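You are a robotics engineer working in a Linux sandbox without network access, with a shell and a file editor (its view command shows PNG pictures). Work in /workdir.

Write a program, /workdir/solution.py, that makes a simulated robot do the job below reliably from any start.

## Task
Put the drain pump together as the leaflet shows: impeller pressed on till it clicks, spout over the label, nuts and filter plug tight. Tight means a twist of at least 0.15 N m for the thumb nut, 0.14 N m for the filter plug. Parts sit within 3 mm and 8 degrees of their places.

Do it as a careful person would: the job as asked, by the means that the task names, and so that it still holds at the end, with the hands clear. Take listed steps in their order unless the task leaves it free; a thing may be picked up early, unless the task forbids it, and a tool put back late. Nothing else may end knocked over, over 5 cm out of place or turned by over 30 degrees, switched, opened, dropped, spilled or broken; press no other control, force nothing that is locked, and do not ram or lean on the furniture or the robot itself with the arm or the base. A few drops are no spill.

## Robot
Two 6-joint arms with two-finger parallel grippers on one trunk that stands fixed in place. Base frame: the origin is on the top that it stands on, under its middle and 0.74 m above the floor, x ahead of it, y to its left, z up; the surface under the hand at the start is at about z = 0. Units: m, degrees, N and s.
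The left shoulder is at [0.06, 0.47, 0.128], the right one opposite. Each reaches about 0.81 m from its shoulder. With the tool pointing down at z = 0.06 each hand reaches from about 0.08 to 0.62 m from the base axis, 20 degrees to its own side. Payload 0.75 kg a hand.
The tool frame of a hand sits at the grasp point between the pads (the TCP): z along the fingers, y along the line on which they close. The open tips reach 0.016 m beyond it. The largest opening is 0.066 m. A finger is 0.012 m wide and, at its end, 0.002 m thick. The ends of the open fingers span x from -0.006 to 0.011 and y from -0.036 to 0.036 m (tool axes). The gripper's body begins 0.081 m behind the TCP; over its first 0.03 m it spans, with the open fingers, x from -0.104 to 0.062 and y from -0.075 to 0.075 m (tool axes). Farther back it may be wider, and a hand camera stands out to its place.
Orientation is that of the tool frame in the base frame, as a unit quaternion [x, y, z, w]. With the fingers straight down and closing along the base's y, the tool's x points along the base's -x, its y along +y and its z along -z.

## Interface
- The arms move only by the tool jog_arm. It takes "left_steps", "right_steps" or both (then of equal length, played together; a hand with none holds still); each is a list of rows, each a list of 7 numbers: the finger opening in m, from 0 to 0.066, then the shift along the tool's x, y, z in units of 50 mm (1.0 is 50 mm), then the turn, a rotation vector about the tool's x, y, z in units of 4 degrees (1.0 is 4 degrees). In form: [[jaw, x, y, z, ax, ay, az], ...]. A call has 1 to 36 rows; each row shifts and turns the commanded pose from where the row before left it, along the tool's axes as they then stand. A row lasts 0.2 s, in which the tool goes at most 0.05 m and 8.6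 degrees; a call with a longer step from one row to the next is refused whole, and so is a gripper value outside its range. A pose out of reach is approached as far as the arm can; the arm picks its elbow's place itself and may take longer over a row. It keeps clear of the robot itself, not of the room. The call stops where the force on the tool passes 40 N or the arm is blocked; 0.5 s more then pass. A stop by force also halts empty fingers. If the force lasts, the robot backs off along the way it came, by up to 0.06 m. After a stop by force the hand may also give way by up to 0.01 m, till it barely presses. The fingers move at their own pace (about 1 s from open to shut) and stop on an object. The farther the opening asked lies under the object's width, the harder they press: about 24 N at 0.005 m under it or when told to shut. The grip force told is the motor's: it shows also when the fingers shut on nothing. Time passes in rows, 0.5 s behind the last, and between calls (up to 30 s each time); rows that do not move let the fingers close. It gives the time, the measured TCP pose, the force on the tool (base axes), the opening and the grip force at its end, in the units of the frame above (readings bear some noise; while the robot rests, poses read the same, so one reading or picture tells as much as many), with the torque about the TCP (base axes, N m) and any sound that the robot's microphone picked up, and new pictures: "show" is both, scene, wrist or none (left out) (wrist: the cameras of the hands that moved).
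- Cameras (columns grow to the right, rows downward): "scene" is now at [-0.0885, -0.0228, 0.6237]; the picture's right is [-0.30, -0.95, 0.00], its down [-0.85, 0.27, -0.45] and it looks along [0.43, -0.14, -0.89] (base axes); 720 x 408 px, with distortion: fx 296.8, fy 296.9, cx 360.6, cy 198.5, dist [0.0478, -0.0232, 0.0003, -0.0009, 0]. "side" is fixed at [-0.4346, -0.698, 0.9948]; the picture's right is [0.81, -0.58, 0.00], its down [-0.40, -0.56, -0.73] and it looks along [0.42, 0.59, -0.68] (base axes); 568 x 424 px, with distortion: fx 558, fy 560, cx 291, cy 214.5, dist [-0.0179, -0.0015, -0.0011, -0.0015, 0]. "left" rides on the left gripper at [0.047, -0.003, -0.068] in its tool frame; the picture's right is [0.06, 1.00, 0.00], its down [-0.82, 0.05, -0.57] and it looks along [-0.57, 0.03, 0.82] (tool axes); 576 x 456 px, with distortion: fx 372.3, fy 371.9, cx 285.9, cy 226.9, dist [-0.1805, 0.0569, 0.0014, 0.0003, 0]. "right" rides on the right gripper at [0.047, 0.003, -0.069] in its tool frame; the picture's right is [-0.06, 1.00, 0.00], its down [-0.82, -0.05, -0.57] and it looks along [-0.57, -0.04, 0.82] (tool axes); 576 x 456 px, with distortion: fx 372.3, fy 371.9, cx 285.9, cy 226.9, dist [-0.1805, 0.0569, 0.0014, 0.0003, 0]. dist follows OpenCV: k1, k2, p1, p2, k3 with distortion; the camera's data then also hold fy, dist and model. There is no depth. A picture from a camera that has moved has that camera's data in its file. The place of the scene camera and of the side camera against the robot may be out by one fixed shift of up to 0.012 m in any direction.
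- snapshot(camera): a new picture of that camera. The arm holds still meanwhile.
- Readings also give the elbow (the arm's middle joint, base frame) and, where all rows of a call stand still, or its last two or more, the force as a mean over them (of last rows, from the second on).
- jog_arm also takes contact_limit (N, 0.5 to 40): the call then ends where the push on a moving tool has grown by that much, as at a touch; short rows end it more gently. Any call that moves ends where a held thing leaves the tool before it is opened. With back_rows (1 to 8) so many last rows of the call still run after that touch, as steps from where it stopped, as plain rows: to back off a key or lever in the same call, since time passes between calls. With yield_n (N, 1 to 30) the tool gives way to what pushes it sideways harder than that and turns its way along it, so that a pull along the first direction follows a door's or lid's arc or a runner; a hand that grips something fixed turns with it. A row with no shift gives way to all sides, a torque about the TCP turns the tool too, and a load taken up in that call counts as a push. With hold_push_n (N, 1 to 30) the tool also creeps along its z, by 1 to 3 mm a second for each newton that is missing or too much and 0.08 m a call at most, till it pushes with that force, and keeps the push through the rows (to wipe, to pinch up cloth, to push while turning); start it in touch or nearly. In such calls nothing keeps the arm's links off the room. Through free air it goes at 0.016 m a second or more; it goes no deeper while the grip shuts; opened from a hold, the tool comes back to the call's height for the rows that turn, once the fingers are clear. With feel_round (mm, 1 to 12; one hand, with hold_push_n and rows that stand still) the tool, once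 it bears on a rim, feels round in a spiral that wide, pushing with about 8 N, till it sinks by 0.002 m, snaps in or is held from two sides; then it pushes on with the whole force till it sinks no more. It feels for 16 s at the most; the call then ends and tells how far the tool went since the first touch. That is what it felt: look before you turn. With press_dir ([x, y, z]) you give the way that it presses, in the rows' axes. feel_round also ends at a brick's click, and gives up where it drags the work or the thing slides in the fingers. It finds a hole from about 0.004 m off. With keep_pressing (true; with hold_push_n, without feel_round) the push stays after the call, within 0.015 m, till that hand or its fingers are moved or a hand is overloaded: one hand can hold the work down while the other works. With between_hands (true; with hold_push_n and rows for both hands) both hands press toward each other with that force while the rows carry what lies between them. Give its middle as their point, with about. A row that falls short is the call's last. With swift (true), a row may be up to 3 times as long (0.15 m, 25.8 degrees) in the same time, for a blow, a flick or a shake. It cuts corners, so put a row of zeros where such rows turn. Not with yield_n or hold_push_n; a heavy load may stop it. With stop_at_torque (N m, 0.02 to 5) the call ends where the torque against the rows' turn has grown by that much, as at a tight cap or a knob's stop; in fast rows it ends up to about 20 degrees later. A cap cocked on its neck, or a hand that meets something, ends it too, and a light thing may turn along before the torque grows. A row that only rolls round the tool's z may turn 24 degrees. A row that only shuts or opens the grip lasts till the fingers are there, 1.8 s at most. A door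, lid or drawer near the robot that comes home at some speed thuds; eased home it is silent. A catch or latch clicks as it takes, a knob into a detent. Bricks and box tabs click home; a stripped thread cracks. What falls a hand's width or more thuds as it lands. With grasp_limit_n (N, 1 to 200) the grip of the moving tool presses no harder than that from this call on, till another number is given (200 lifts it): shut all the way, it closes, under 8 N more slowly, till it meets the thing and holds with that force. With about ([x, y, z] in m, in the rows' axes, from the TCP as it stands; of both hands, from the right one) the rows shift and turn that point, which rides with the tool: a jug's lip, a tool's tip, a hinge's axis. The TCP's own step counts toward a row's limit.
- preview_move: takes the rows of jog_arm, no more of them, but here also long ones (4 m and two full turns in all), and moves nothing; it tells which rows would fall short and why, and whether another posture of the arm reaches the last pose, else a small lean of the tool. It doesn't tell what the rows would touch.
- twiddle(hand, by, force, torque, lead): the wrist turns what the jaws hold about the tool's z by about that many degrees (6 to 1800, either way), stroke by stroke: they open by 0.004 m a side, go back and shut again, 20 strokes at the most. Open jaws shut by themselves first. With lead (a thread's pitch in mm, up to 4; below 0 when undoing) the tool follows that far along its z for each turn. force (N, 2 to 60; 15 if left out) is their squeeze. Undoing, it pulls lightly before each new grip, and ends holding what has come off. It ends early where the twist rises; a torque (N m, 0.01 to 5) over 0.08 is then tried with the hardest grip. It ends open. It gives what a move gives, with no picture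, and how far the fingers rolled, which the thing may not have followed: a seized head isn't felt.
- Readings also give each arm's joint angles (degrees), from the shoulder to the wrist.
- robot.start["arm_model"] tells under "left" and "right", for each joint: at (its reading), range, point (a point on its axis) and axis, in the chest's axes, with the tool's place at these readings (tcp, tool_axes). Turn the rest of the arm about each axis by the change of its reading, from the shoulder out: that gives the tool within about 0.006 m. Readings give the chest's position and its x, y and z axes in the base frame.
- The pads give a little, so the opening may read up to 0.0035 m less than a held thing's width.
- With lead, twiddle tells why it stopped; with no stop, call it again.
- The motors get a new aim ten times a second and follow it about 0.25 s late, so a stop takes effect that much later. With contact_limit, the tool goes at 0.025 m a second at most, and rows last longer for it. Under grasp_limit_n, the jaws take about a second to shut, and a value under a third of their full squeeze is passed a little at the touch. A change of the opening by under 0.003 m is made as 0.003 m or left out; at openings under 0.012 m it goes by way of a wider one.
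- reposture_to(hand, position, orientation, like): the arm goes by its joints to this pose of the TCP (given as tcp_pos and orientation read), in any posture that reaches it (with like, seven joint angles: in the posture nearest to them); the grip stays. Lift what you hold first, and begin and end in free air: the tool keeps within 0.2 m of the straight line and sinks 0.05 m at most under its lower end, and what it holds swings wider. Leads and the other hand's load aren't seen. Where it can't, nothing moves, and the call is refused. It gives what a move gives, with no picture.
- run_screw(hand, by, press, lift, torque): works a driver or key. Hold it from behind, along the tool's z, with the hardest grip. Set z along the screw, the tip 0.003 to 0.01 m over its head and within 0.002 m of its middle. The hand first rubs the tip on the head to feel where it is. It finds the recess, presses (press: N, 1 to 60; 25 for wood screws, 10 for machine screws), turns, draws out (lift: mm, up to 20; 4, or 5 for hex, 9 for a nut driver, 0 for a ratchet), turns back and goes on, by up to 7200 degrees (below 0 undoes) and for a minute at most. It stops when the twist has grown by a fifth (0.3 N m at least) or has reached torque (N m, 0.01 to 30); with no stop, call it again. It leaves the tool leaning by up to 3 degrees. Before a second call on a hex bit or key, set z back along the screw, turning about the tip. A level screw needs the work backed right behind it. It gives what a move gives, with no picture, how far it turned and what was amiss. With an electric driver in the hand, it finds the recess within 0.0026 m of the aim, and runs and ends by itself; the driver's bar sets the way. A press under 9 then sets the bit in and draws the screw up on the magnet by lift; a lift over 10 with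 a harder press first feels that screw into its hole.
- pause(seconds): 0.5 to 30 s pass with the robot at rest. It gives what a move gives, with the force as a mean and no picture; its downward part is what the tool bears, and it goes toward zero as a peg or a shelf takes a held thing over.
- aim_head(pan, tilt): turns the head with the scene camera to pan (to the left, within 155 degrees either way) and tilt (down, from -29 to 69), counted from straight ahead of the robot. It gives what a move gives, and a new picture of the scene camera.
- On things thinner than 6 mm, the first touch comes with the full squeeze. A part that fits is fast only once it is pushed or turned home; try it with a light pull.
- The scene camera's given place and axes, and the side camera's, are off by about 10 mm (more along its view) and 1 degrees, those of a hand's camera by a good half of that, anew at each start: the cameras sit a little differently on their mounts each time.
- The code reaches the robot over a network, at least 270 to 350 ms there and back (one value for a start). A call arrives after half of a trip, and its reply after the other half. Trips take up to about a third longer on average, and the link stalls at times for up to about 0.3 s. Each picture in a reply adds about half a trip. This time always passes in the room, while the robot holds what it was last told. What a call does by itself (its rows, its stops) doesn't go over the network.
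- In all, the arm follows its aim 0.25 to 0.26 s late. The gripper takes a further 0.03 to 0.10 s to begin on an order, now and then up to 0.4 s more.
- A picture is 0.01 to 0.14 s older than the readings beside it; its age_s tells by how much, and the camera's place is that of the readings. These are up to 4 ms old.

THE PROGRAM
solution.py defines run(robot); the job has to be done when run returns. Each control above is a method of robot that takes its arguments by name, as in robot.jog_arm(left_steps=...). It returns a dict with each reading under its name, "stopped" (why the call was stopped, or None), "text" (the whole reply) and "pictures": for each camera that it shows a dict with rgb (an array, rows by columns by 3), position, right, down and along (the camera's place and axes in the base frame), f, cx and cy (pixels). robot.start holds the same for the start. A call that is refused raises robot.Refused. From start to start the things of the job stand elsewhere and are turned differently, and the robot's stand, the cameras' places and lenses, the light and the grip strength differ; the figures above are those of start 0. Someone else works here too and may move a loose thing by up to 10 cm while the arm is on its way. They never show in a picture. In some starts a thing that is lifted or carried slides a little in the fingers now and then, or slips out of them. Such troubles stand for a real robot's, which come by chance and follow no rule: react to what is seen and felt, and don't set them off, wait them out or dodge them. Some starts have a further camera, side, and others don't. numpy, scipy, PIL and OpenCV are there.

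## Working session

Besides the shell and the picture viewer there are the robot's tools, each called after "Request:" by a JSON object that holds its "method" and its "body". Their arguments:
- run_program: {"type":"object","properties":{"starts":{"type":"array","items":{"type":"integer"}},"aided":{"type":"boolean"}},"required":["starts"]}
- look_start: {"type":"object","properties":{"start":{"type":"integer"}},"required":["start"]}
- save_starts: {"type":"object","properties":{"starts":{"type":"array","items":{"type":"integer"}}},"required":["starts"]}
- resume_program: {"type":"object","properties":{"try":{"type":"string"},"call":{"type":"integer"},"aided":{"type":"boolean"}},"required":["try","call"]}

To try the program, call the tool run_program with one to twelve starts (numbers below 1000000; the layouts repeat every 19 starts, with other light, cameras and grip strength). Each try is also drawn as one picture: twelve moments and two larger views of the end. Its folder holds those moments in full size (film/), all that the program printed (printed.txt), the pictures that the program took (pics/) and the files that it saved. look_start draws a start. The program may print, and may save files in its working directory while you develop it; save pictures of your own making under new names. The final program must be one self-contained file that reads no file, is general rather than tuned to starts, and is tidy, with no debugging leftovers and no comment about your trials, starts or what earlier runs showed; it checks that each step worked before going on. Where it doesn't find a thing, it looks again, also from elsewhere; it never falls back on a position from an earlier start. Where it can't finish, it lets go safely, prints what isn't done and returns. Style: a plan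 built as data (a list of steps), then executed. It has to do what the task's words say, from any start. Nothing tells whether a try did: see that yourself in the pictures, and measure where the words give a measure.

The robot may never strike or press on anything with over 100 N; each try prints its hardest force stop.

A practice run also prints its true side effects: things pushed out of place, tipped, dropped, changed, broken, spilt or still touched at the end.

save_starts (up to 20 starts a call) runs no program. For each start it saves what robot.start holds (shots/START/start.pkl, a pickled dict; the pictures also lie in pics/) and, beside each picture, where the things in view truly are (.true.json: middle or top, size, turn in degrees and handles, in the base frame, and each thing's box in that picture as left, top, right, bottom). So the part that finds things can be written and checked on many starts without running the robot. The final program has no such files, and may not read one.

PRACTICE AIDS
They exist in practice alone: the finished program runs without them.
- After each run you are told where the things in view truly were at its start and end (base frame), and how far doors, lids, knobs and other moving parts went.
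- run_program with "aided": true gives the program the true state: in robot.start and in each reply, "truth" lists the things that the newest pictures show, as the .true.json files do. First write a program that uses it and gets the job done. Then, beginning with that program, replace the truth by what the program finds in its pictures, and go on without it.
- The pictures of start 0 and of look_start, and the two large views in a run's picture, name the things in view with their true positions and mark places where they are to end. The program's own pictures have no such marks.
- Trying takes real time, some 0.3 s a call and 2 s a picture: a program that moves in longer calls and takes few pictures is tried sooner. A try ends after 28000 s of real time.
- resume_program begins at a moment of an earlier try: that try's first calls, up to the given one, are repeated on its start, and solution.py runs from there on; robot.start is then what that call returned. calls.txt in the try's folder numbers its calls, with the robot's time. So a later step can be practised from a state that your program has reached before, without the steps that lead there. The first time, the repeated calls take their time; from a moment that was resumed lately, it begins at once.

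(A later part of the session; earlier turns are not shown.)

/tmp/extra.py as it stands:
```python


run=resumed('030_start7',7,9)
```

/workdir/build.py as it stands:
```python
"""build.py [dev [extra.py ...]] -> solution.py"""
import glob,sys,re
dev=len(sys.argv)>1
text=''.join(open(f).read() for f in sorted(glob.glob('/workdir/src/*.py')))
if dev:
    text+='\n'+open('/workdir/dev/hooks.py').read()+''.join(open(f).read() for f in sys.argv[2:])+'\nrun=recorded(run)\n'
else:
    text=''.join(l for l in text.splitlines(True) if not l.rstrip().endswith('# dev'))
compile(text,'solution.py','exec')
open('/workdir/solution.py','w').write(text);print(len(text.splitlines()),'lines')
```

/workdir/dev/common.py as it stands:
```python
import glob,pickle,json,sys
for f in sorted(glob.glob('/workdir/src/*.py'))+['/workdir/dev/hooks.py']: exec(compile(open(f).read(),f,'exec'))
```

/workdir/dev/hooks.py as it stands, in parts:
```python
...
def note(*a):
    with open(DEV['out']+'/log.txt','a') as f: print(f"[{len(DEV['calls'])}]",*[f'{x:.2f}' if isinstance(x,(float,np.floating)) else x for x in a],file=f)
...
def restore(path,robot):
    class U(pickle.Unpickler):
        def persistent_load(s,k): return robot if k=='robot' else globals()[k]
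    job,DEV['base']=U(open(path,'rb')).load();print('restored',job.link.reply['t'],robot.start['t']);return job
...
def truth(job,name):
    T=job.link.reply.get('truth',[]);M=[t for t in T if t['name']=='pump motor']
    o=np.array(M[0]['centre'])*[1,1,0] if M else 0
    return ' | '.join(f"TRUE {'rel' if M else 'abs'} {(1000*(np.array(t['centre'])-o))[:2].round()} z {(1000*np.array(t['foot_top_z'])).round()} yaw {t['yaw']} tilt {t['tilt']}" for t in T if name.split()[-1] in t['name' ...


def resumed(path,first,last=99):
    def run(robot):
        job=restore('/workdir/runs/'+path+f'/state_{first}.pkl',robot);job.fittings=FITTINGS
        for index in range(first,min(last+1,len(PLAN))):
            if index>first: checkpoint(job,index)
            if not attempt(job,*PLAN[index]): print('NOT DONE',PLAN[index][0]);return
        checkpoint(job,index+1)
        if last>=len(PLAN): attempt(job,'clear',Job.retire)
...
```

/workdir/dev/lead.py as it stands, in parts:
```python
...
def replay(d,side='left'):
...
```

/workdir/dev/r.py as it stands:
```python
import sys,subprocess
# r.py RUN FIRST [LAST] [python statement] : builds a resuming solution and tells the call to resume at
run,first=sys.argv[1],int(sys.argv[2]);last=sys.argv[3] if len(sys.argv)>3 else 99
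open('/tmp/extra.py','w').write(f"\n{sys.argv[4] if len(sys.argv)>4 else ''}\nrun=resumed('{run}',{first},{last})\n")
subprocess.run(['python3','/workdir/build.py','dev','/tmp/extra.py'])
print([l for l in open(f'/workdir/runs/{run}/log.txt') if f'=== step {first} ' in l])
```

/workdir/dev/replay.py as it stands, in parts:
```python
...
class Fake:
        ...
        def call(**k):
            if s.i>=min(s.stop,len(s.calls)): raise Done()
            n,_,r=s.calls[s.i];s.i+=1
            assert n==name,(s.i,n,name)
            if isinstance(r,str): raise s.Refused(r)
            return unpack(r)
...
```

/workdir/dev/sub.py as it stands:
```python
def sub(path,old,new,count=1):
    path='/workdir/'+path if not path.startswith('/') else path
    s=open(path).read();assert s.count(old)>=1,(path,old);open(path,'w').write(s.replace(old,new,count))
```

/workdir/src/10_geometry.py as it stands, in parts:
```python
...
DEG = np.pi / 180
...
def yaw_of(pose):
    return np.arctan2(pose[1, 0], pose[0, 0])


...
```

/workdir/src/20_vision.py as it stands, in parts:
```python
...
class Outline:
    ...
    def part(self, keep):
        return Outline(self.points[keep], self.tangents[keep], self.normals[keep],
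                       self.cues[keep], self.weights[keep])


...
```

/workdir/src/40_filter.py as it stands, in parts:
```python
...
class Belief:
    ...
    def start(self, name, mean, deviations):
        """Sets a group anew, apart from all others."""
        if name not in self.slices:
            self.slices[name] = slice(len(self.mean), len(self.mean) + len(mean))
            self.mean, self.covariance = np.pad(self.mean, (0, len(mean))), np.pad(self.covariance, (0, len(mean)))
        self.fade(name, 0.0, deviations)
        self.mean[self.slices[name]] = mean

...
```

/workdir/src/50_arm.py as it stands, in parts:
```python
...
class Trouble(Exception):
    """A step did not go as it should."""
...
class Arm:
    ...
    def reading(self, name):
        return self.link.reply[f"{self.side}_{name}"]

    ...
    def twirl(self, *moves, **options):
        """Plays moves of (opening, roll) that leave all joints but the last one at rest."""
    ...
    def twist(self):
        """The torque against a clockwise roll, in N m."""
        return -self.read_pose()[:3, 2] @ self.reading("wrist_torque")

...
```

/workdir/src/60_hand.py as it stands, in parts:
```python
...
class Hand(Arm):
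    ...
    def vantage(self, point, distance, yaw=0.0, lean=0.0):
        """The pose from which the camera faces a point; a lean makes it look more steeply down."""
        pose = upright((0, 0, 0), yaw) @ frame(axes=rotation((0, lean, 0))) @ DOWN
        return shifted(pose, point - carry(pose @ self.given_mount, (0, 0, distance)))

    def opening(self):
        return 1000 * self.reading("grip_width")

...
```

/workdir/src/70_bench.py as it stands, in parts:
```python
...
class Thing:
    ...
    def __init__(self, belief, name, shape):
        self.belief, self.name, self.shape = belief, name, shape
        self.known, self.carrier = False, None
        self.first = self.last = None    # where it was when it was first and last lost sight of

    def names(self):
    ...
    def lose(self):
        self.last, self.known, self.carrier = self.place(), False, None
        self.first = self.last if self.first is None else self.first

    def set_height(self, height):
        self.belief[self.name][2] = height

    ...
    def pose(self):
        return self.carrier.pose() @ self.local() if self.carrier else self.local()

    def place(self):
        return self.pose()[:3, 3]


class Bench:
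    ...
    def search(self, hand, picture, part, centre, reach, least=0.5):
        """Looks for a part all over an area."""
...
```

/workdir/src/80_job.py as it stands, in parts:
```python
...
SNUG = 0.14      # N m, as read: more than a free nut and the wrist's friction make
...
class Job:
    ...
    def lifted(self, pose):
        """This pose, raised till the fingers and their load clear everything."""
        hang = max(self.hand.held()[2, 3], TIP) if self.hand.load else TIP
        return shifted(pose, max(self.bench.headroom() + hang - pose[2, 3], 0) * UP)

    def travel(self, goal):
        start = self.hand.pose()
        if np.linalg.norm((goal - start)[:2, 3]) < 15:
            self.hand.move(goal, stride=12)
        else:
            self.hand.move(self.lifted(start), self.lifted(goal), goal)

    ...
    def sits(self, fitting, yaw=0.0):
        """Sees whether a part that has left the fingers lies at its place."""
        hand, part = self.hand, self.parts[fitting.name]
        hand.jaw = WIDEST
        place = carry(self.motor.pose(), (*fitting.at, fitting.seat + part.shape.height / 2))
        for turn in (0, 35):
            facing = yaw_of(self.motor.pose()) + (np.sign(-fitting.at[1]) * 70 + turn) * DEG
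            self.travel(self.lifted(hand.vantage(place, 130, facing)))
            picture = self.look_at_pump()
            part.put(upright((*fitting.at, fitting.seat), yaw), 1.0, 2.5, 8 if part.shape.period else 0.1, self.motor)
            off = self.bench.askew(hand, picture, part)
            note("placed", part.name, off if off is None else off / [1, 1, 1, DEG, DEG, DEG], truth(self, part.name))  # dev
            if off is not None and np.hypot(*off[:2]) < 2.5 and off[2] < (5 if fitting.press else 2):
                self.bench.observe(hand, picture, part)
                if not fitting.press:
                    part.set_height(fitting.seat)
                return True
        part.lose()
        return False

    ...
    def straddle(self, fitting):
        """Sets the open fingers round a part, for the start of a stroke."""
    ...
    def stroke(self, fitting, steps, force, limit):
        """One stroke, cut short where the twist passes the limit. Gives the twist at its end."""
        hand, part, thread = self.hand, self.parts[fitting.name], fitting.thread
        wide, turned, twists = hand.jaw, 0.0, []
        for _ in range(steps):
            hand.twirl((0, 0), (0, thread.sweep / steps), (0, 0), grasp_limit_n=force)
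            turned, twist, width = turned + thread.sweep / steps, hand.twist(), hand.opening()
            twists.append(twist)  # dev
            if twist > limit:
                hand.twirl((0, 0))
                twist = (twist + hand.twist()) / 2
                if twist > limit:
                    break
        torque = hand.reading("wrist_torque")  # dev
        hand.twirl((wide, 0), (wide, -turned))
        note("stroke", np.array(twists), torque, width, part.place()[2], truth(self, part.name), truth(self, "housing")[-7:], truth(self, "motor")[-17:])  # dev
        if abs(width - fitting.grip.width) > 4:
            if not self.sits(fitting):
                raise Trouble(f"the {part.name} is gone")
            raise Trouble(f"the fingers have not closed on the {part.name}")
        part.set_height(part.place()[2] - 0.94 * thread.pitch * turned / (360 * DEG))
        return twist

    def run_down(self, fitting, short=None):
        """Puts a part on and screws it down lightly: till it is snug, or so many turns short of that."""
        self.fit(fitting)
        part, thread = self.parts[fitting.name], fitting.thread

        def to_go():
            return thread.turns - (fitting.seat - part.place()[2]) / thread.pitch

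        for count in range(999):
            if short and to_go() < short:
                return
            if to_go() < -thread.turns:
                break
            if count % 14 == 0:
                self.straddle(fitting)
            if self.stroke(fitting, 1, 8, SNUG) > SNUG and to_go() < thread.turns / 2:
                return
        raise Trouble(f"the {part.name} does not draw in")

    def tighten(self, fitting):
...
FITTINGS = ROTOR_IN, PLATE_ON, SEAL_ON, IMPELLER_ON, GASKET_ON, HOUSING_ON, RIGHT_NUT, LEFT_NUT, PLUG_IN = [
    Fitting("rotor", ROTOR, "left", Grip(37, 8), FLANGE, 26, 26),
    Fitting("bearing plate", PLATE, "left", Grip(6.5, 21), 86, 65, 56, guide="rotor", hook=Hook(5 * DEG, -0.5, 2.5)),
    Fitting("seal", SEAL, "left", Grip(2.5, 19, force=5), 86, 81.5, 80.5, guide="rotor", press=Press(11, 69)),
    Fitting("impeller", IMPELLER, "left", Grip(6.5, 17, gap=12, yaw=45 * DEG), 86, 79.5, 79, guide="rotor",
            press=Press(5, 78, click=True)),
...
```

Request:
{"method": "resume_program", "body": {"try": "030_start7", "call": 490, "aided": true}}

```text
start 7: the program ran to its end; ended at 1030 s after 161 calls; force stops 0; side effects: none; picture: runs/031_start7/film.png
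truly, at the start (base frame, m): pump motor middle [0.193, 0.0, 0.044], turned -96.0 degrees; rotor middle [0.23, 0.15, 0.041], turned -90.0 degrees; bearing plate middle [0.13, 0.26, 0.018], turned -90.0 degrees; shaft seal middle [0.13, 0.2, 0.016], turned -90.0 degrees; gasket ring middle [0.23, 0.245, 0.022], turned -90.0 degrees; pump housing middle [0.244, -0.261, 0.044], turned -86.0 degrees; impeller middle [0.13, 0.14, 0.018], turned -90.0 degrees; thumb nut middle [0.141, -0.248, 0.019], turned 4.0 degrees; thumb nut middle [0.145, -0.303, 0.019], turned 4.0 degrees; filter plug middle [0.141, -0.183, 0.036], turned 4.0 degrees; pump leaflet middle [0.407, 0.34, 0.133], turned -90.0 degrees; rotor board middle [0.18, 0.2, 0.012], turned -90.0 degrees; housing board middle [0.195, -0.235, 0.021], turned -86.0 degrees
truly, at the end (base frame, m): pump motor middle [0.193, 0.0, 0.044], turned -96.0 degrees; bearing plate middle [0.193, 0.0, 0.063], turned -101.0 degrees; shaft seal middle [0.193, 0.001, 0.074], turned -98.0 degrees; gasket ring middle [0.193, 0.001, 0.059], turned 175.0 degrees; pump housing middle [0.183, 0.002, 0.095], turned -95.0 degrees; impeller middle [0.193, 0.0, 0.085], turned -141.0 degrees; thumb nut middle [0.188, -0.046, 0.081], turned 0.0 degrees; thumb nut middle [0.198, 0.047, 0.082], turned 84.0 degrees; filter plug middle [0.142, -0.183, 0.036], turned 4.0 degrees; rotor board middle [0.18, 0.2, 0.012], turned -90.0 degrees; pump leaflet middle [0.407, 0.34, 0.133], turned -90.0 degrees; housing board middle [0.195, -0.235, 0.021], turned -86.0 degrees
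restored 762.8 763.1
run the left nut down: the right arm cannot reach a pose
run the left nut down: the right arm cannot reach a pose
run the left nut down: the right arm cannot reach a pose
run the left nut down: the right arm cannot reach a pose
run the left nut down: the right arm cannot reach a pose
run the left nut down: the right arm cannot reach a pose
NOT DONE run the left nut down
```

```bash
cd /workdir && grep -v "see \|held\|slip\|approach" runs/031_start7/log.txt | cut -c1-200
```

```text
[3] pick right nut [ 137.37 -248.98   10.95] yaw 3.19 
[16] grip 23.90 29.80 [ 5.18 -0.04 21.  ]
[28] hover load [ -5.14 -48.42  95.32] tilt [0.31 0.35] F [-0.7, -1.3, 0.2] w 23.90 TRUE rel [ -4. -47.] z [ 95. 111.] yaw 85.0 tilt 1
[32] hover load [ -4.77 -46.78  90.59] tilt [ 0.1 -0.1] F [-0.3, 0.8, 2.2] w 23.90 TRUE rel [ -4. -45.] z [ 91. 106.] yaw 85.0 tilt 0
[43] enter load [ -5.25 -47.19  82.92] tilt [0.16 0.17] F [0.3, -2.2, 2.3] w 23.90 TRUE rel [ -4. -46.] z [83. 98.] yaw 85.0 tilt 0
[44] lower 0 load [ -4.98 -47.42  74.65] tilt [0.19 0.5 ] F [-0.6, -2.5, 10.1] w 23.90 TRUE rel [ -4. -46.] z [75. 90.] yaw 85.0 tilt 0
[50] askew right nut q 0.64 seen 1.00
[50] placed right nut [-0.35 -0.2   0.35 -0.9  -1.38 -0.  ] TRUE rel [ -4. -46.] z [75. 90.] yaw 85.0 tilt 0
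[61] stroke [0.03] [-0.18, -0.06, 0.01] 22.80 74.70 TRUE rel [ -5. -46.] z [75. 90.] yaw 46.0 tilt 0  tilt 0  yaw -96.0 tilt 0
[63] stroke [0.04] [0.01, -0.05, 0.04] 23.90 74.33 TRUE rel [ -5. -46.] z [75. 90.] yaw 9.0 tilt 0  tilt 0  yaw -96.0 tilt 0
[65] stroke [0.03] [-0.1, -0.06, 0.02] 24.60 73.95 TRUE rel [ -5. -46.] z [75. 90.] yaw -27.0 tilt 0  tilt 0  yaw -96.0 tilt 0
[67] stroke [0.07] [-0.15, -0.1, 0.05] 24.20 73.58 TRUE rel [ -5. -46.] z [75. 90.] yaw -59.0 tilt 0  tilt 0  yaw -96.0 tilt 0
[69] stroke [0.1] [0.06, -0.16, 0.09] 23.00 73.20 TRUE rel [ -5. -46.] z [75. 90.] yaw -90.0 tilt 0  tilt 0  yaw -96.0 tilt 0
[71] stroke [0.04] [-0.03, -0.05, 0.03] 23.80 72.82 TRUE rel [ -5. -46.] z [74. 89.] yaw -127.0 tilt 0  tilt 0  yaw -96.0 tilt 0
[73] stroke [0.03] [0.02, -0.05, 0.03] 24.60 72.45 TRUE rel [ -5. -46.] z [74. 89.] yaw -162.0 tilt 0  tilt 0  yaw -96.0 tilt 0
[75] stroke [-0.01] [0.15, -0.14, -0.01] 24.10 72.07 TRUE rel [ -5. -46.] z [74. 89.] yaw 167.0 tilt 0  tilt 0  yaw -96.0 tilt 0
[77] stroke [0.08] [-0.15, -0.13, 0.05] 23.00 71.70 TRUE rel [ -5. -46.] z [74. 89.] yaw 134.0 tilt 0  tilt 0  yaw -96.0 tilt 0
[79] stroke [0.05] [0.09, -0.12, 0.04] 23.70 71.32 TRUE rel [ -5. -46.] z [74. 89.] yaw 96.0 tilt 0  tilt 0  yaw -96.0 tilt 0
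[81] stroke [0.02] [-0.03, -0.06, 0.01] 24.40 70.95 TRUE rel [ -5. -46.] z [74. 89.] yaw 59.0 tilt 0  tilt 0  yaw -96.0 tilt 0
[83] stroke [0.05] [0.16, -0.05, 0.06] 24.40 70.57 TRUE rel [ -5. -46.] z [74. 89.] yaw 26.0 tilt 0  tilt 0  yaw -96.0 tilt 0
[85] stroke [0.06] [-0.04, -0.09, 0.05] 23.00 70.19 TRUE rel [ -5. -46.] z [74. 89.] yaw 0.0 tilt 0  tilt 0  yaw -96.0 tilt 0
[85] === step 8 call 575 t 913.70
[88] pick left nut [ 140.47 -303.57   10.96] yaw 3.09 TRUE rel [ -5. -46.] z [74. 89.] yaw 0.0 tilt 0
[109] grip 23.90 30.00 [ 4.55 -0.67 22.39]
[121] hover load [  4.06  47.52 102.07] tilt [0.08 0.04] F [1.4, 9.1, 0.9] w 23.90 TRUE rel [ -5. -46.] z [74. 89.] yaw 0.0 tilt 0 | TRUE rel [ 3. 48.] z [102. 117.] yaw 84.0 tilt 0
[129] hover load [ 4.44 47.22 90.52] tilt [-0.19 -0.01] F [2.0, 11.0, 2.1] w 23.90 TRUE rel [ -5. -46.] z [74. 89.] yaw 0.0 tilt 0 | TRUE rel [ 4. 48.] z [ 91. 106.] yaw 84.0 tilt 0
[142] enter load [ 5.65 46.82 83.29] tilt [0.02 0.01] F [0.0, 0.5, 1.1] w 23.90 TRUE rel [ -5. -46.] z [74. 89.] yaw 0.0 tilt 0 | TRUE rel [ 5. 47.] z [83. 98.] yaw 84.0 tilt 0
[143] lower 0 load [ 5.45 46.24 74.97] tilt [0.  0.1] F [1.3, 2.6, 7.5] w 23.90 TRUE rel [ -5. -46.] z [74. 89.] yaw 0.0 tilt 0 | TRUE rel [ 5. 47.] z [75. 90.] yaw 84.0 tilt 0
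[146] TROUBLE run the left nut down the right arm cannot reach a pose
[149] TROUBLE run the left nut down the right arm cannot reach a pose
[152] TROUBLE run the left nut down the right arm cannot reach a pose
[155] TROUBLE run the left nut down the right arm cannot reach a pose
[158] TROUBLE run the left nut down the right arm cannot reach a pose
[161] TROUBLE run the left nut down the right arm cannot reach a pose
```

```bash
cd /workdir && python3 - <<'E'
exec(open('/workdir/dev/sub.py').read())
J='src/80_job.py'
sub(J,'''        for turn in (0, 35):
            facing = yaw_of(self.motor.pose()) + (np.sign(-fitting.at[1]) * 70 + turn) * DEG
            self.travel(self.lifted(hand.vantage(place, 130, facing)))
''','''        for turn in (0, 35):
            facing = yaw_of(self.motor.pose()) + turn * DEG * (-1 if hand.side == "left" else 1)
            self.travel(self.lifted(hand.vantage(place, 130, facing)))
''')
sub(J,'''        part.set_height(part.place()[2] - 0.94 * thread.pitch * turned / (360 * DEG))
''','''        part.turns += 0.92 * turned / (360 * DEG)
        part.set_height(fitting.seat - thread.pitch * min(part.turns, thread.turns + 0.5))
''')
sub(J,'''        def to_go():
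            return thread.turns - (fitting.seat - part.place()[2]) / thread.pitch

        for count in range(999):
            if short and to_go() < short:
                return
            if to_go() < -thread.turns:
                break
            if count % 14 == 0:
                self.straddle(fitting)
            if self.stroke(fitting, 1, 8, SNUG) > SNUG and to_go() < thread.turns / 2:
                return
        raise Trouble(f"the {part.name} does not draw in")
''','''        strokes = 0
        while not short or part.turns < thread.turns - short:
            if part.turns > 2 * thread.turns:
                raise Trouble(f"the {part.name} does not draw in")
            if strokes % 14 == 0:
                self.straddle(fitting)
            strokes += 1
            if self.stroke(fitting, 1, 8, SNUG) > SNUG and part.turns > thread.turns / 2:
                return
''')
sub(J,'''        part, thread = self.parts[fitting.name], fitting.thread

        strokes = 0''','''        part, thread, strokes = self.parts[fitting.name], fitting.thread, 0''')
sub(J,'''note("stroke", np.array(twists), torque, width, part.place()[2],''','''note("stroke", np.array(twists), torque, width, part.turns,''')
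sub('src/70_bench.py','''        self.known, self.carrier = False, None
        self.first''','''        self.known, self.carrier = False, None
        self.turns = 0.0                 # by which it has been screwed down
        self.first''')
sub('src/70_bench.py','''        self.last, self.known, self.carrier = self.place(), False, None
''','''        self.last, self.known, self.carrier, self.turns = self.place(), False, None, 0.0
''')
sub('dev/hooks.py',"job.fittings=FITTINGS\n","job.fittings=FITTINGS\n        for p in job.parts.values(): p.__dict__.setdefault('turns',0.0)\n")
E
python3 dev/r.py 030_start7 7 9
```

```text
1744 lines
['[130] === step 7 call 490 t 762.80\n']
```

Request:
{"method": "resume_program", "body": {"try": "030_start7", "call": 490, "aided": true}}

```text
start 7: the program ran to its end; ended at 2192 s after 727 calls; force stops 0; side effects: none; picture: runs/032_start7/film.png
truly, at the start (base frame, m): pump motor middle [0.193, 0.0, 0.044], turned -96.0 degrees; rotor middle [0.23, 0.15, 0.041], turned -90.0 degrees; bearing plate middle [0.13, 0.26, 0.018], turned -90.0 degrees; shaft seal middle [0.13, 0.2, 0.016], turned -90.0 degrees; gasket ring middle [0.23, 0.245, 0.022], turned -90.0 degrees; pump housing middle [0.244, -0.261, 0.044], turned -86.0 degrees; impeller middle [0.13, 0.14, 0.018], turned -90.0 degrees; thumb nut middle [0.141, -0.248, 0.019], turned 4.0 degrees; thumb nut middle [0.145, -0.303, 0.019], turned 4.0 degrees; filter plug middle [0.141, -0.183, 0.036], turned 4.0 degrees; pump leaflet middle [0.407, 0.34, 0.133], turned -90.0 degrees; rotor board middle [0.18, 0.2, 0.012], turned -90.0 degrees; housing board middle [0.195, -0.235, 0.021], turned -86.0 degrees
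truly, at the end (base frame, m): pump motor middle [0.192, 0.004, 0.044], turned -98.0 degrees; gasket ring middle [0.192, 0.005, 0.059], turned 172.0 degrees; pump housing middle [0.181, 0.006, 0.095], turned -98.0 degrees; impeller middle [0.192, 0.004, 0.085], turned -144.0 degrees; thumb nut middle [0.185, -0.043, 0.077], turned 90.0 degrees; thumb nut middle [0.198, 0.05, 0.076], turned 30.0 degrees; filter plug middle [0.141, -0.183, 0.036], turned 4.0 degrees; housing board middle [0.195, -0.235, 0.021], turned -86.0 degrees; pump leaflet middle [0.407, 0.34, 0.133], turned -90.0 degrees; rotor board middle [0.18, 0.2, 0.012], turned -90.0 degrees
restored 762.8 763.1
run the left nut down: the fingers have not closed on the left nut
run the left nut down: the fingers have not closed on the left nut
run the left nut down: stopped in row 4 (right hand): the held thing left the tool; the commanded pose is now the measured one
```

```bash
cd /workdir && cat > dev/st.py <<'E'
import sys,re
# st.py RUN : strokes in short
out=[]
for l in open(f'/workdir/runs/{sys.argv[1]}/log.txt'):
    m=re.match(r'\[(\d+)\] stroke \[(.*?)\] \[(.*?)\] (\S+) (\S+) (.*)',l)
    if m:
        k=int(sys.argv[2]) if len(sys.argv)>2 else -1
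        t=re.findall(r'z \[\s*(\S+)\.\s+\S+\] yaw (\S+)\.0 tilt (\d+)',m[6]);t=t[min(k,len(t)-1)] if t else ('?','?','?')
        out.append(f"{m[2]}/{float(m[4]):.0f}/{t[0]}/{t[1]}")
    elif re.search('===|TROUBLE|approach|stopped|heard',l): out.append('\n'+l.strip()[:90])
print(' '.join(out))
E
python3 dev/st.py 032_start7 | sed -n '6,60p' | cut -c1-420
```

```text
[40] approach 2 [-0.38 -0.25 -0.5 ] 
[66] approach 5 [-0.44  0.27  0.35] 0.03/23/75/44 0.07/24/75/5 0.01/24/75/-32 0.04/24/75/-66 0.04/23/75/-91 0.01/24/74/-130 0.02/24/74/-167 0.04/24/74/158 0.05/23/74/134 0.08/24/74/96 0.02/24/74/59 0.01/24/74/26 0.1/23/74/-1 0.08/24/74/-38 
[107] approach 5 [-0.55 -0.53  1.52] 0.01/24/74/-77 0.02/24/73/-111 0.1/23/73/-136 0.09/24/73/-174 0.02/25/73/151 0.06/24/73/119 0.04/23/73/89 0.07/23/73/48 0.07/24/73/11 0.06/24/73/-24 0.03/23/73/-46 0.04/24/73/-84 0.01/24/72/-121 0.04/24/72/-154 
[144] approach 3 [-0.15  0.41 -0.47] 0.06/23/72/179 0.04/24/72/142 0.01/25/72/107 0.01/24/72/76 0.05/23/72/44 0.06/24/72/7 0.04/25/72/-28 0.05/24/72/-56 0.02/23/72/-91 0.07/24/71/-129 0.03/24/71/-165 0.02/24/71/162 0.05/23/71/134 0.06/24/71/96 
[181] approach 3 [-0.19  0.38  1.24] 0.04/24/71/61 0.01/24/71/29 0.02/23/71/-1 0.06/24/71/-38 0.08/24/71/-74 -0./24/70/-107 0.02/23/70/-136 0.04/24/70/-174 0.05/25/70/151 0.03/24/70/119 0.03/23/70/89 0.02/24/70/51 0.03/24/70/16 
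[208] === step 8 call 698 t 1160.80 
[219] approach 1 [-0.35  0.01 -0.12] 
[223] approach 1 [0.28 0.75 1.15] 
[234] approach 1 [-0.2  -0.02 -0.89] 
[238] approach 1 [-0.22 -0.13 -1.54] 
[250] approach 5 [ 0.9  -0.83 -0.48] 
[268] approach 1 [-0.19  0.05  0.04] 0.04/23/75/44 0.08/24/75/8 0.04/25/75/-26 0.01/24/75/-55 0.05/23/74/-90 0.07/24/74/-129 0.04/24/74/-165 0.03/24/74/162 0.01/23/74/135 0.1/24/74/98 0.05/25/74/64 0.04/23/74/45 0.02/24/74/6 0.03/24/74/-24 
[305] approach 3 [-0.11 -0.27 -0.05] 0.05/23/74/-47 0.06/24/73/-85 0.04/24/73/-121 0.04/24/73/-146 0.06/23/73/180 -0./23/73/135 0.04/23/73/90 0.03/24/73/54 0.04/24/73/19 0.01/24/73/-7 0.06/23/73/-45 0.06/24/72/-83 0.02/24/72/-119 0.07/24/72/-153 
[346] approach 5 [ 0.45 -0.02  3.34] 0.08/23/72/179 0.05/24/72/142 0.04/24/72/107 0.03/22/72/89 -0.01/23/72/45 0.01/0/72/45 
[362] TROUBLE run the left nut down the fingers have not closed on the left nut 
[375] approach 2 [-0.44 -0.08 -1.59] 0.06/0/72/46 
[381] TROUBLE run the left nut down the fingers have not closed on the left nut 
[396] approach 3 [ 0.48 -0.23  0.64] 0.03/23/72/0 0.07/23/72/-46 0.04/23/71/-85 0.04/24/71/-121 -0.01/24/71/-153 0.05/23/71/180 0.05/23/71/134 0.03/24/71/96 
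[414] stopped in row 4 (right hand): the held thing left the tool; the commanded pose is n 
[415] TROUBLE run the left nut down stopped in row 4 (right hand): the held thing left the 
[434] approach 5 [ 0.21  0.34 -0.34] 0.05/23/71/45 0.06/23/71/1 0.06/23/71/-46 0.07/24/70/-83 0.05/24/70/-119 0./24/70/-149 0.01/23/70/-180 0.04/24/70/144 0.05/24/70/110 0.06/23/70/90 0.06/24/70/52 0.05/24/70/18 0.03/24/70/-13 0.03/23/70/-45 
[469] approach 2 [ 0.54  0.36 -0.43] 0.08/24/69/-84 0.06/25/69/-118 0.04/23/69/-139 0.02/23/69/-180 0.03/24/69/142 0.03/25/69/109 0.04/23/69/90 0.11/24/69/63 0.07/24/69/59 0.1/24/69/57 0.1/24/69/56 0.15/24/69/55 0.11/24/69/55 0.06/24/69/54 
[511] approach 5 [-0.3   0.98  3.81] 0.08/24/69/54 0.05/24/69/53 0.05/24/69/53 0.11/24/69/52 0.07/24/69/52 0.04/24/69/52 0.13/24/69/51 0.09/24/69/51 0.07/23/69/50 0.1/24/69/50 0.13/23/69/49 0.13/23/69/49 0.11/23/69/48 0.15/23/69/48 
[553] approach 5 [ 0.54 -0.72 -1.  ] 0.08/23/69/47 0.08/23/69/47 0.06/23/69/47 0.1/23/69/46 0.12/23/69/46 0.08/23/69/46 0.12/23/69/45 0.11/23/69/45 0.08/23/69/45 0.07/23/69/44 0.04/23/69/44 0.07/23/69/44 0.11/23/69/44 0.08/23/69/43 
[594] approach 5 [ 0.24  0.25 -2.76] 0.07/23/69/43 0.03/23/69/43 0.02/23/69/43 -0.03/23/69/43 0.06/23/69/43 0.02/23/69/42 0.01/23/69/42 0.03/23/69/42 0.06/23/69/42 0.02/23/69/42 0.5/24/69/30 
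[618] === step 9 call 1108 t 1963.00 
[626] approach 1 [-0.25 -0.16 -0.61] 0.07/23/69/30 0.09/24/69/30 0.05/25/69/30 0.1/23/69/30 0.1/24/69/30 0.01/24/69/30 0.13/23/69/30 0.11/24/69/30 0.08/24/69/30 0.04/24/69/30 0.03/23/69/30 0.08/23/69/30 0.06/23/69/30 0.05/23/69/30 
[661] approach 2 [-0.27 -0.28  0.69] -0.01/23/69/30 0.04/23/69/30 0./24/69/30 0.04/24/69/30 0.09/24/69/30 0.06/24/69/30 0.06/24/69/30 0.05/24/69/30 0.11/24/69/30 0.08/24/69/30 0.07/24/69/30 0.1/24/69/30 0.08/24/69/30 0.13/24/69/30 
[694] approach 1 [-0.13  0.42  0.46] 0.1/24/69/30 0.06/24/69/30 0.12/24/69/30 0.1/24/69/30 0.13/24/69/30 0.12/24/69/30 0.11/24/69/30 0.08/24/69/30 0.16/24/69/30 0.08/23/69/30 0.11/24/69/30 0.14/23/69/30 0.17/23/69/30 0.16/23/69/30 
[727] === step 10 call 1217 t 2192.20
```

```bash
cd /workdir && python3 dev/st.py 032_start7 0 | tail -4 | cut -c1-420; cat > dev/e9.py <<'E'

def run(robot):
    job=restore('/workdir/runs/032_start7/state_10.pkl',robot);job.fittings=FITTINGS
    f=RIGHT_NUT;hand=job.hand
    job.straddle(f);wide=hand.jaw
    for s in range(3):
        hand.twirl((0,0),grasp_limit_n=200);turned=0
        note('grip',hand.twist(),hand.opening(),hand.reading('gripper_force'))
        for k in range(12):
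            q0=hand.joints[5]
            hand.twirl((0,3*DEG),(0,0));turned+=3*DEG;t=hand.twist()
            note(s,k,'twist',t,'dq',(hand.joints[5]-q0)/DEG,'w',hand.opening(),hand.reading('wrist_torque'),hand.reading('contact_force'),truth(job,'nut').split('|')[0][-22:],truth(job,'motor')[-17:])
            if t>0.5: break
        for k in range(3):
            job.link.call('pause',seconds=1);note('rest',hand.twist())
        hand.twirl((wide,0));note('open',hand.twist(),truth(job,'nut').split('|')[0][-22:])
        hand.twirl((wide,-turned));note('back',hand.twist())
        if t>0.5 and s: break
E
python3 build.py dev dev/e9.py
```

```text
[626] approach 1 [-0.25 -0.16 -0.61] 0.07/23/70/-3 0.09/24/70/-39 0.05/25/70/-70 0.1/23/70/-91 0.1/24/69/-125 0.01/24/69/-150 0.13/23/69/179 0.11/24/69/154 0.08/24/69/146 0.04/24/69/140 0.03/23/69/137 0.08/23/69/134 0.06/23/69/131 0.05/23/69/130 
[661] approach 2 [-0.27 -0.28  0.69] -0.01/23/69/129 0.04/23/69/127 0./24/69/125 0.04/24/69/116 0.09/24/69/112 0.06/24/69/111 0.06/24/69/107 0.05/24/69/106 0.11/24/69/105 0.08/24/69/104 0.07/24/69/102 0.1/24/69/101 0.08/24/69/100 0.13/24/69/99 
[694] approach 1 [-0.13  0.42  0.46] 0.1/24/69/98 0.06/24/69/98 0.12/24/69/97 0.1/24/69/96 0.13/24/69/96 0.12/24/69/95 0.11/24/69/94 0.08/24/69/93 0.16/24/69/92 0.08/23/69/92 0.11/24/69/92 0.14/23/69/91 0.17/23/69/91 0.16/23/69/90 
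[727] === step 10 call 1217 t 2192.20
1759 lines
```

Request:
{"method": "resume_program", "body": {"try": "032_start7", "call": 1217, "aided": true}}

```text
start 7: the program ran to its end; ended at 2273 s after 59 calls; force stops 0; side effects: none; picture: runs/033_start7/film.png
truly, at the start (base frame, m): pump motor middle [0.193, 0.0, 0.044], turned -96.0 degrees; rotor middle [0.23, 0.15, 0.041], turned -90.0 degrees; bearing plate middle [0.13, 0.26, 0.018], turned -90.0 degrees; shaft seal middle [0.13, 0.2, 0.016], turned -90.0 degrees; gasket ring middle [0.23, 0.245, 0.022], turned -90.0 degrees; pump housing middle [0.244, -0.261, 0.044], turned -86.0 degrees; impeller middle [0.13, 0.14, 0.018], turned -90.0 degrees; thumb nut middle [0.141, -0.248, 0.019], turned 4.0 degrees; thumb nut middle [0.145, -0.303, 0.019], turned 4.0 degrees; filter plug middle [0.141, -0.183, 0.036], turned 4.0 degrees; pump leaflet middle [0.407, 0.34, 0.133], turned -90.0 degrees; rotor board middle [0.18, 0.2, 0.012], turned -90.0 degrees; housing board middle [0.195, -0.235, 0.021], turned -86.0 degrees
truly, at the end (base frame, m): pump motor middle [0.192, 0.004, 0.044], turned -99.0 degrees; gasket ring middle [0.192, 0.005, 0.059], turned 172.0 degrees; pump housing middle [0.181, 0.007, 0.095], turned -99.0 degrees; impeller middle [0.192, 0.004, 0.085], turned -144.0 degrees; thumb nut middle [0.185, -0.043, 0.076], turned 50.0 degrees; thumb nut middle [0.199, 0.05, 0.076], turned 30.0 degrees; filter plug middle [0.141, -0.183, 0.036], turned 4.0 degrees; housing board middle [0.195, -0.235, 0.021], turned -86.0 degrees; pump leaflet middle [0.407, 0.34, 0.133], turned -90.0 degrees; rotor board middle [0.18, 0.2, 0.012], turned -90.0 degrees
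restored 2192.2 2192.2
```

```bash
cd /workdir && grep -v "see " runs/033_start7/log.txt | cut -c1-150
```

```text
[4] approach 1 [0.18 0.41 0.5 ]
[6] grip 0.07 23.70 30.00
[7] 0 0 twist 0.21 dq 1.87 w 23.70 [-0.14, -0.05, 0.2] [0.4, 2.8, 0.3]  84.] yaw 89.0 tilt 0   yaw -98.0 tilt 0
[8] 0 1 twist 0.22 dq 2.84 w 23.70 [-0.18, -0.04, 0.2] [0.4, 1.5, 1.0]  84.] yaw 86.0 tilt 0   yaw -98.0 tilt 0
[9] 0 2 twist 0.24 dq 2.81 w 23.70 [-0.19, -0.17, 0.21] [-0.1, 2.7, 0.1]  84.] yaw 84.0 tilt 0   yaw -98.0 tilt 0
[10] 0 3 twist 0.24 dq 2.95 w 23.70 [0.0, -0.1, 0.23] [0.4, 1.1, -0.2]  84.] yaw 81.0 tilt 0   yaw -98.0 tilt 0
[11] 0 4 twist 0.31 dq 2.80 w 23.70 [-0.19, -0.12, 0.28] [0.4, 0.9, 0.3]  84.] yaw 78.0 tilt 0   yaw -98.0 tilt 0
[12] 0 5 twist 0.27 dq 3.00 w 23.70 [-0.18, -0.11, 0.25] [1.8, 1.8, 0.1]  84.] yaw 76.0 tilt 0   yaw -98.0 tilt 0
[13] 0 6 twist 0.34 dq 2.72 w 23.70 [-0.18, -0.15, 0.31] [0.9, 2.2, -0.2]  84.] yaw 74.0 tilt 0   yaw -98.0 tilt 0
[14] 0 7 twist 0.33 dq 3.10 w 23.70 [-0.2, -0.19, 0.29] [0.6, 3.5, 0.5]  84.] yaw 71.0 tilt 0   yaw -98.0 tilt 0
[15] 0 8 twist 0.29 dq 3.41 w 23.80 [-0.1, -0.12, 0.27] [2.0, 2.3, -0.2]  84.] yaw 70.0 tilt 0   yaw -98.0 tilt 0
[16] 0 9 twist 0.28 dq 2.89 w 23.90 [-0.13, -0.12, 0.26] [1.3, 2.1, -0.3]  84.] yaw 69.0 tilt 0   yaw -98.0 tilt 0
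[17] 0 10 twist 0.29 dq 3.03 w 23.90 [-0.14, -0.19, 0.26] [2.6, 2.8, 0.5]  84.] yaw 69.0 tilt 0   yaw -98.0 tilt 0
[18] 0 11 twist 0.20 dq 3.26 w 23.80 [-0.1, -0.1, 0.18] [2.9, 3.7, -0.3]  84.] yaw 69.0 tilt 0   yaw -98.0 tilt 0
[19] rest 0.16
[20] rest 0.16
[21] rest 0.12
[22] open 0.02  84.] yaw 69.0 tilt 0 
[23] back -0.00
[24] grip -0.07 23.10 29.80
[25] 1 0 twist -0.03 dq 2.51 w 22.80 [-0.19, 0.12, -0.03] [1.8, 2.5, 1.8]  84.] yaw 69.0 tilt 0   yaw -98.0 tilt 0
[26] 1 1 twist 0.00 dq 2.98 w 22.50 [-0.16, 0.09, 0.0] [2.0, 3.2, 4.7]  84.] yaw 69.0 tilt 0   yaw -98.0 tilt 0
[27] 1 2 twist 0.21 dq 2.34 w 22.30 [0.17, -0.03, 0.22] [-0.3, -1.5, -2.4]  84.] yaw 69.0 tilt 0   yaw -98.0 tilt 0
[28] 1 3 twist 0.33 dq 2.45 w 22.30 [-0.07, 0.0, 0.33] [-0.4, 0.2, 1.2]  84.] yaw 67.0 tilt 0   yaw -98.0 tilt 0
[29] 1 4 twist 0.38 dq 2.84 w 22.30 [-0.2, -0.03, 0.36] [0.3, 2.1, -0.2]  84.] yaw 65.0 tilt 0   yaw -98.0 tilt 0
[30] 1 5 twist 0.36 dq 2.99 w 22.30 [-0.11, -0.11, 0.34] [2.0, 1.1, -0.3]  84.] yaw 63.0 tilt 0   yaw -98.0 tilt 0
[31] 1 6 twist 0.41 dq 2.67 w 22.40 [-0.13, -0.09, 0.39] [1.8, 1.4, -0.5]  84.] yaw 60.0 tilt 0   yaw -98.0 tilt 0
[32] 1 7 twist 0.46 dq 2.79 w 22.40 [-0.17, -0.14, 0.43] [2.1, 1.0, -0.5]  84.] yaw 58.0 tilt 0   yaw -98.0 tilt 0
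[33] 1 8 twist 0.46 dq 3.01 w 22.50 [-0.06, -0.14, 0.44] [0.8, 1.9, -0.7]  84.] yaw 55.0 tilt 0   yaw -98.0 tilt 0
[34] 1 9 twist 0.48 dq 3.14 w 22.70 [-0.04, -0.1, 0.47] [1.8, 0.5, -1.0]  84.] yaw 54.0 tilt 0   yaw -98.0 tilt 0
[35] 1 10 twist 0.45 dq 2.89 w 23.00 [-0.2, -0.09, 0.43] [2.5, 4.6, 5.2]  84.] yaw 54.0 tilt 0   yaw -98.0 tilt 0
[36] 1 11 twist 0.39 dq 3.52 w 23.20 [-0.2, -0.07, 0.37] [1.2, 3.2, 0.8]  84.] yaw 53.0 tilt 0   yaw -98.0 tilt 0
[37] rest 0.27
[38] rest 0.21
[39] rest 0.22
[40] open 0.03  84.] yaw 52.0 tilt 0 
[41] back -0.02
[42] grip 0.04 23.90 29.70
[43] 2 0 twist 0.25 dq 1.39 w 23.90 [0.13, -0.03, 0.26] [-0.2, -0.8, 0.3]  84.] yaw 52.0 tilt 0   yaw -98.0 tilt 0
[44] 2 1 twist 0.19 dq 3.71 w 23.90 [0.13, -0.06, 0.19] [0.0, 0.5, 0.1]  84.] yaw 52.0 tilt 0   yaw -98.0 tilt 0
[45] 2 2 twist 0.16 dq 3.00 w 23.80 [-0.14, 0.09, 0.16] [1.3, 4.1, 1.0]  84.] yaw 52.0 tilt 0   yaw -98.0 tilt 0
[46] 2 3 twist 0.12 dq 3.19 w 23.70 [0.13, 0.0, 0.13] [1.3, 0.9, 0.4]  84.] yaw 52.0 tilt 0   yaw -98.0 tilt 0
[47] 2 4 twist 0.02 dq 3.42 w 23.20 [0.0, -0.08, 0.01] [1.7, 1.9, 0.3]  84.] yaw 52.0 tilt 0   yaw -98.0 tilt 0
[48] 2 5 twist 0.05 dq 2.90 w 23.00 [0.15, -0.11, 0.05] [-0.5, 1.1, 0.4]  84.] yaw 52.0 tilt 0   yaw -98.0 tilt 0
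[49] 2 6 twist -0.06 dq 3.12 w 22.50 [0.02, -0.19, -0.08] [-0.3, 1.9, 0.1]  84.] yaw 52.0 tilt 0   yaw -98.0 tilt 0
[50] 2 7 twist 0.13 dq 2.43 w 22.30 [0.15, -0.13, 0.13] [-0.8, 1.1, -0.4]  84.] yaw 52.0 tilt 0   yaw -98.0 tilt 0
[51] 2 8 twist 0.32 dq 2.35 w 22.30 [-0.08, 0.01, 0.32] [-0.2, 1.0, 5.3]  84.] yaw 52.0 tilt 0   yaw -98.0 tilt 0
[52] 2 9 twist 0.47 dq 2.03 w 22.40 [-0.15, -0.17, 0.44] [1.7, 3.4, 0.7]  84.] yaw 52.0 tilt 0   yaw -99.0 tilt 0
[53] 2 10 twist 0.47 dq 3.07 w 22.70 [-0.11, -0.12, 0.45] [0.8, 2.3, 0.0]  84.] yaw 51.0 tilt 0   yaw -99.0 tilt 0
[54] 2 11 twist 0.42 dq 3.50 w 23.10 [-0.11, -0.16, 0.4] [0.3, 1.7, -0.3]  84.] yaw 51.0 tilt 0   yaw -99.0 tilt 0
[55] rest 0.30
[56] rest 0.27
[57] rest 0.21
[58] open 0.02  84.] yaw 50.0 tilt 0 
[59] back 0.03
```

```bash
cd /workdir && cat > /tmp/d3.py <<'E'
exec(open('/workdir/dev/replay.py').read())
f=Fake('032_start7')
print(f.start.get('arm_model',{}).get('right',{}).get('range'))
for i in list(range(100,112))+list(range(336,364))+list(range(500,514)):
    n,k,r=f.calls[i]
    if n!='snapshot': print(i+1,n,np.round(1000*np.array(r['right_tcp_pos']),1),r['right_joint angles'],r['right_contact_force'],r['right_wrist_torque'],r['right_grip_width'])
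E
python3 /tmp/d3.py | cut -c1-170
```

```text
[[-175.0, 175.0], [-104.0, 70.0], [0.0, 0.0], [2.0, 178.0], [-175.0, 175.0], [-105.0, 126.0], [-175.0, 175.0]]
101 jog_arm [186.9 -40.7  96.6] [74.5, 16.2, 0.0, 94.2, -2.5, 62.2, -28.9] [-0.3, 0.8, 2.8] [-0.14, 0.04, -0.03] 0.0316
102 jog_arm [185.4 -38.9 102. ] [74.8, 16.2, 0.0, 93.2, -2.5, 63.5, -28.8] [0.3, 0.7, -2.8] [0.05, -0.03, 0.0] 0.0316
103 jog_arm [186.3 -38.2  96.5] [74.6, 16.6, 0.0, 93.7, -2.4, 62.4, -29.5] [0.4, 0.3, 2.2] [-0.14, 0.0, 0.02] 0.0316
104 jog_arm [184.5 -37.3 101.2] [74.9, 16.2, 0.0, 93.3, -2.4, 62.9, -28.8] [0.4, 0.9, -2.8] [0.12, -0.04, 0.03] 0.0316
105 jog_arm [186.3 -37.8  95.2] [74.8, 16.9, 0.0, 93.6, -2.7, 62.4, -29.2] [0.7, 1.0, 2.5] [-0.16, 0.1, -0.03] 0.0316
106 jog_arm [184.1 -38.9 102.4] [74.9, 16.1, 0.0, 93.3, -2.3, 63.4, -28.9] [-0.1, 0.9, -3.1] [0.17, -0.09, 0.04] 0.0316
107 jog_arm [185.4 -40.1  97.9] [74.8, 16.1, 0.0, 94.2, -2.5, 62.3, -28.9] [-0.8, -0.3, 2.2] [-0.15, 0.1, -0.02] 0.0316
108 jog_arm [184.7 -40.   97.3] [74.9, 16.2, 0.0, 94.2, -2.6, 62.3, -28.8] [0.4, 0.1, -0.3] [0.07, 0.01, -0.01] 0.0316
109 jog_arm [186.4 -40.3  97.3] [74.6, 16.2, 0.0, 94.2, -2.6, 62.3, 6.5] [2.8, 4.7, 1.8] [-0.2, -0.05, -0.01] 0.0242
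110 jog_arm [185.7 -40.7  97.2] [74.6, 16.2, 0.0, 94.2, -2.4, 62.4, -28.5] [2.0, 3.5, 0.4] [-0.12, 0.04, 0.01] 0.0322
111 jog_arm [186.4 -40.7  97.2] [74.6, 16.2, 0.0, 94.2, -2.6, 62.4, 6.8] [1.7, 2.1, 0.9] [-0.17, -0.02, 0.01] 0.0245
112 jog_arm [186.1 -40.5  97.2] [74.6, 16.2, 0.0, 94.2, -2.5, 62.3, -28.5] [0.3, 1.0, -0.9] [-0.01, -0.02, -0.02] 0.0325
337 jog_arm [191.6  56.7  95.4] [77.6, 46.7, 0.0, 42.6, -4.4, 95.5, -26.4] [-1.4, -8.7, -1.2] [0.12, -0.03, 0.01] 0.0323
338 jog_arm [194.   56.3  88.9] [77.4, 46.7, 0.0, 43.8, -4.6, 94.1, -26.5] [0.8, 3.0, 1.9] [-0.15, 0.05, -0.03] 0.0323
339 jog_arm [191.4  57.8  98.5] [77.7, 46.8, 0.0, 41.9, -4.5, 95.8, -26.4] [-1.6, -8.3, -1.4] [0.14, -0.04, 0.0] 0.0323
340 jog_arm [194.7  56.6  91.4] [77.3, 46.7, 0.0, 43.4, -4.5, 94.5, -26.5] [0.4, 1.3, 2.1] [-0.13, 0.01, 0.02] 0.0323
341 jog_arm [192.   57.   98.1] [77.6, 46.8, 0.0, 42.0, -4.5, 95.9, -26.4] [-1.6, -6.3, -0.4] [0.1, -0.09, 0.0] 0.0323
342 jog_arm [194.3  55.6  89.2] [77.3, 46.7, 0.0, 43.9, -4.5, 94.3, -26.5] [0.6, 3.5, 1.9] [-0.15, 0.03, 0.0] 0.0323
343 jog_arm [192.8  57.9  99.3] [77.5, 47.0, 0.0, 41.4, -4.5, 96.2, -26.5] [-2.3, -8.5, -1.9] [0.1, -0.05, 0.04] 0.0323
344 jog_arm [194.1  57.5  99.1] [77.4, 47.0, 0.0, 41.5, -4.6, 96.1, -26.6] [0.1, 0.9, -1.1] [-0.06, -0.01, -0.05] 0.0323
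345 jog_arm [192.1  58.4  98.3] [77.5, 47.0, 0.0, 41.5, -4.3, 95.9, -26.4] [1.5, 5.4, 0.0] [0.12, -0.04, 0.03] 0.0323
346 jog_arm [194.3  57.5  96.5] [77.4, 46.8, 0.0, 42.3, -4.7, 95.4, -26.5] [2.0, 6.9, -0.4] [-0.07, 0.06, -0.03] 0.0323
347 jog_arm [194.5  57.8  96.6] [77.4, 46.8, 0.0, 42.3, -4.7, 95.3, -26.5] [-0.9, -5.0, -2.6] [0.17, -0.02, 0.02] 0.0323
348 jog_arm [194.6  57.8  97.2] [77.4, 46.8, 0.0, 42.2, -4.7, 95.3, 9.0] [0.4, 0.1, -0.8] [0.08, 0.06, 0.08] 0.023
349 jog_arm [194.3  58.4  97.5] [77.4, 46.8, 0.0, 42.1, -4.6, 95.3, -26.0] [0.9, 4.5, 0.6] [-0.08, 0.04, -0.03] 0.0318
350 jog_arm [194.7  58.   97. ] [77.4, 46.8, 0.0, 42.2, -4.7, 95.3, 9.0] [0.2, -4.7, -0.4] [0.2, -0.05, 0.07] 0.0237
351 jog_arm [194.3  57.3  96.1] [77.4, 46.8, 0.0, 42.4, -4.6, 95.3, -26.0] [2.0, 4.0, -1.1] [-0.06, 0.06, -0.03] 0.0316
352 jog_arm [194.4  57.2  96.9] [77.4, 46.8, 0.0, 42.2, -4.7, 95.4, 9.1] [1.4, 4.1, 1.4] [-0.13, 0.08, 0.02] 0.0244
353 jog_arm [194.2  58.   97.1] [77.4, 46.8, 0.0, 42.2, -4.6, 95.3, -25.9] [-0.2, -3.6, -1.7] [0.09, 0.01, 0.01] 0.0323
354 jog_arm [194.5  57.8  98.6] [77.4, 46.8, 0.0, 41.9, -4.7, 95.6, 9.2] [0.2, -0.5, 0.2] [-0.09, 0.04, 0.02] 0.0225
355 jog_arm [193.7  59.   99. ] [77.4, 46.8, 0.0, 41.8, -4.6, 95.4, -25.8] [1.5, 5.4, 1.3] [-0.14, 0.05, -0.02] 0.0316
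356 jog_arm [194.9  58.6  98.8] [77.4, 46.8, 0.0, 41.9, -4.8, 95.4, 9.4] [-0.5, -7.4, 1.5] [0.14, -0.06, 0.0] 0.023
357 jog_arm [193.2  59.7 101.8] [77.5, 46.8, 0.0, 41.3, -4.5, 95.8, -26.2] [-1.8, -6.5, -1.9] [0.11, 0.01, 0.02] 0.0318
358 jog_arm [193.2  59.9 102.8] [77.5, 46.8, 0.0, 41.0, -4.6, 95.9, 9.1] [-1.8, -7.5, -1.5] [0.09, 0.01, 0.01] 0.0
359 jog_arm [193.2  59.7 100.9] [77.5, 46.8, 0.0, 41.5, -4.6, 95.6, -25.9] [-0.1, 3.2, 1.8] [-0.06, 0.02, -0.03] 0.0321
360 jog_arm [168.1  58.9 163.5] [79.7, 39.6, 0.0, 42.5, -3.5, 96.3, 83.7] [2.4, 10.3, 2.1] [-0.08, 0.07, 0.03] 0.0659
361 pause [168.1  58.9 163.5] [79.7, 39.6, 0.0, 42.5, -3.5, 96.3, 83.7] [2.5, 10.1, 1.8] [-0.12, 0.07, 0.0] 0.0659
363 jog_arm [167.9  59.  161.9] [79.7, 39.6, 0.0, 42.8, -3.3, 96.0, 83.7] [-0.4, -0.9, -2.0] [0.16, -0.06, 0.01] 0.0659
364 jog_arm [167.8  59.  161.9] [79.7, 39.6, 0.0, 42.8, -3.3, 96.0, 83.7] [-0.8, -1.8, -2.4] [0.1, -0.05, -0.01] 0.0659
502 jog_arm [190.6  57.3  90.6] [77.8, 46.8, 0.0, 43.3, -4.6, 94.6, -26.5] [-2.0, -9.2, -1.3] [0.13, 0.02, 0.0] 0.0319
503 jog_arm [191.3  57.9  88.3] [77.7, 47.1, 0.0, 43.3, -4.5, 94.4, -26.5] [-0.7, -3.0, 1.8] [-0.15, -0.03, -0.02] 0.0319
504 jog_arm [191.3  58.   94. ] [77.7, 47.0, 0.0, 42.4, -4.5, 95.2, -26.6] [-0.5, 0.7, -3.3] [0.15, -0.1, 0.02] 0.0319
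505 jog_arm [192.3  57.6  90.6] [77.6, 46.9, 0.0, 43.2, -4.5, 94.5, -26.6] [1.8, 11.0, 0.5] [-0.14, 0.04, -0.02] 0.0319
506 jog_arm [190.1  59.3  96.2] [77.8, 47.0, 0.0, 42.0, -4.5, 95.3, -26.4] [-0.5, -5.2, -1.9] [0.2, 0.01, 0.02] 0.0319
507 jog_arm [192.5  58.6  92.5] [77.6, 46.9, 0.0, 42.8, -4.5, 94.6, -26.6] [2.3, 9.5, 1.3] [-0.15, 0.08, -0.02] 0.0319
508 jog_arm [191.2  58.4  93.8] [77.6, 46.9, 0.0, 42.5, -4.3, 95.0, -26.6] [-0.8, -4.9, -2.4] [0.15, -0.09, 0.05] 0.0319
509 jog_arm [193.8  58.7  94.2] [77.4, 46.9, 0.0, 42.4, -4.3, 94.8, -26.8] [1.7, 8.7, 0.3] [-0.1, 0.06, -0.03] 0.0319
510 jog_arm [191.3  58.1  95.4] [77.6, 46.9, 0.0, 42.2, -4.4, 95.4, -26.6] [-1.0, -4.5, -1.9] [0.13, 0.02, 0.03] 0.0319
511 jog_arm [193.1  58.6  93.1] [77.4, 46.9, 0.0, 42.7, -4.4, 94.7, -26.7] [1.1, 6.7, 1.0] [-0.14, 0.03, -0.04] 0.0319
512 jog_arm [193.3  58.5  90.6] [77.4, 46.9, 0.0, 43.1, -4.4, 94.2, -26.8] [1.0, 1.3, 0.3] [-0.07, 0.07, -0.02] 0.0319
513 jog_arm [194.7  58.8  93.7] [77.4, 46.9, 0.0, 42.6, -4.6, 94.6, 8.4] [1.1, -5.5, -0.1] [0.16, -0.12, 0.1] 0.0238
514 jog_arm [194.5  58.5  93.1] [77.4, 46.9, 0.0, 42.6, -4.5, 94.6, -26.2] [-0.1, 3.3, -0.3] [-0.07, 0.03, -0.02] 0.0318
```

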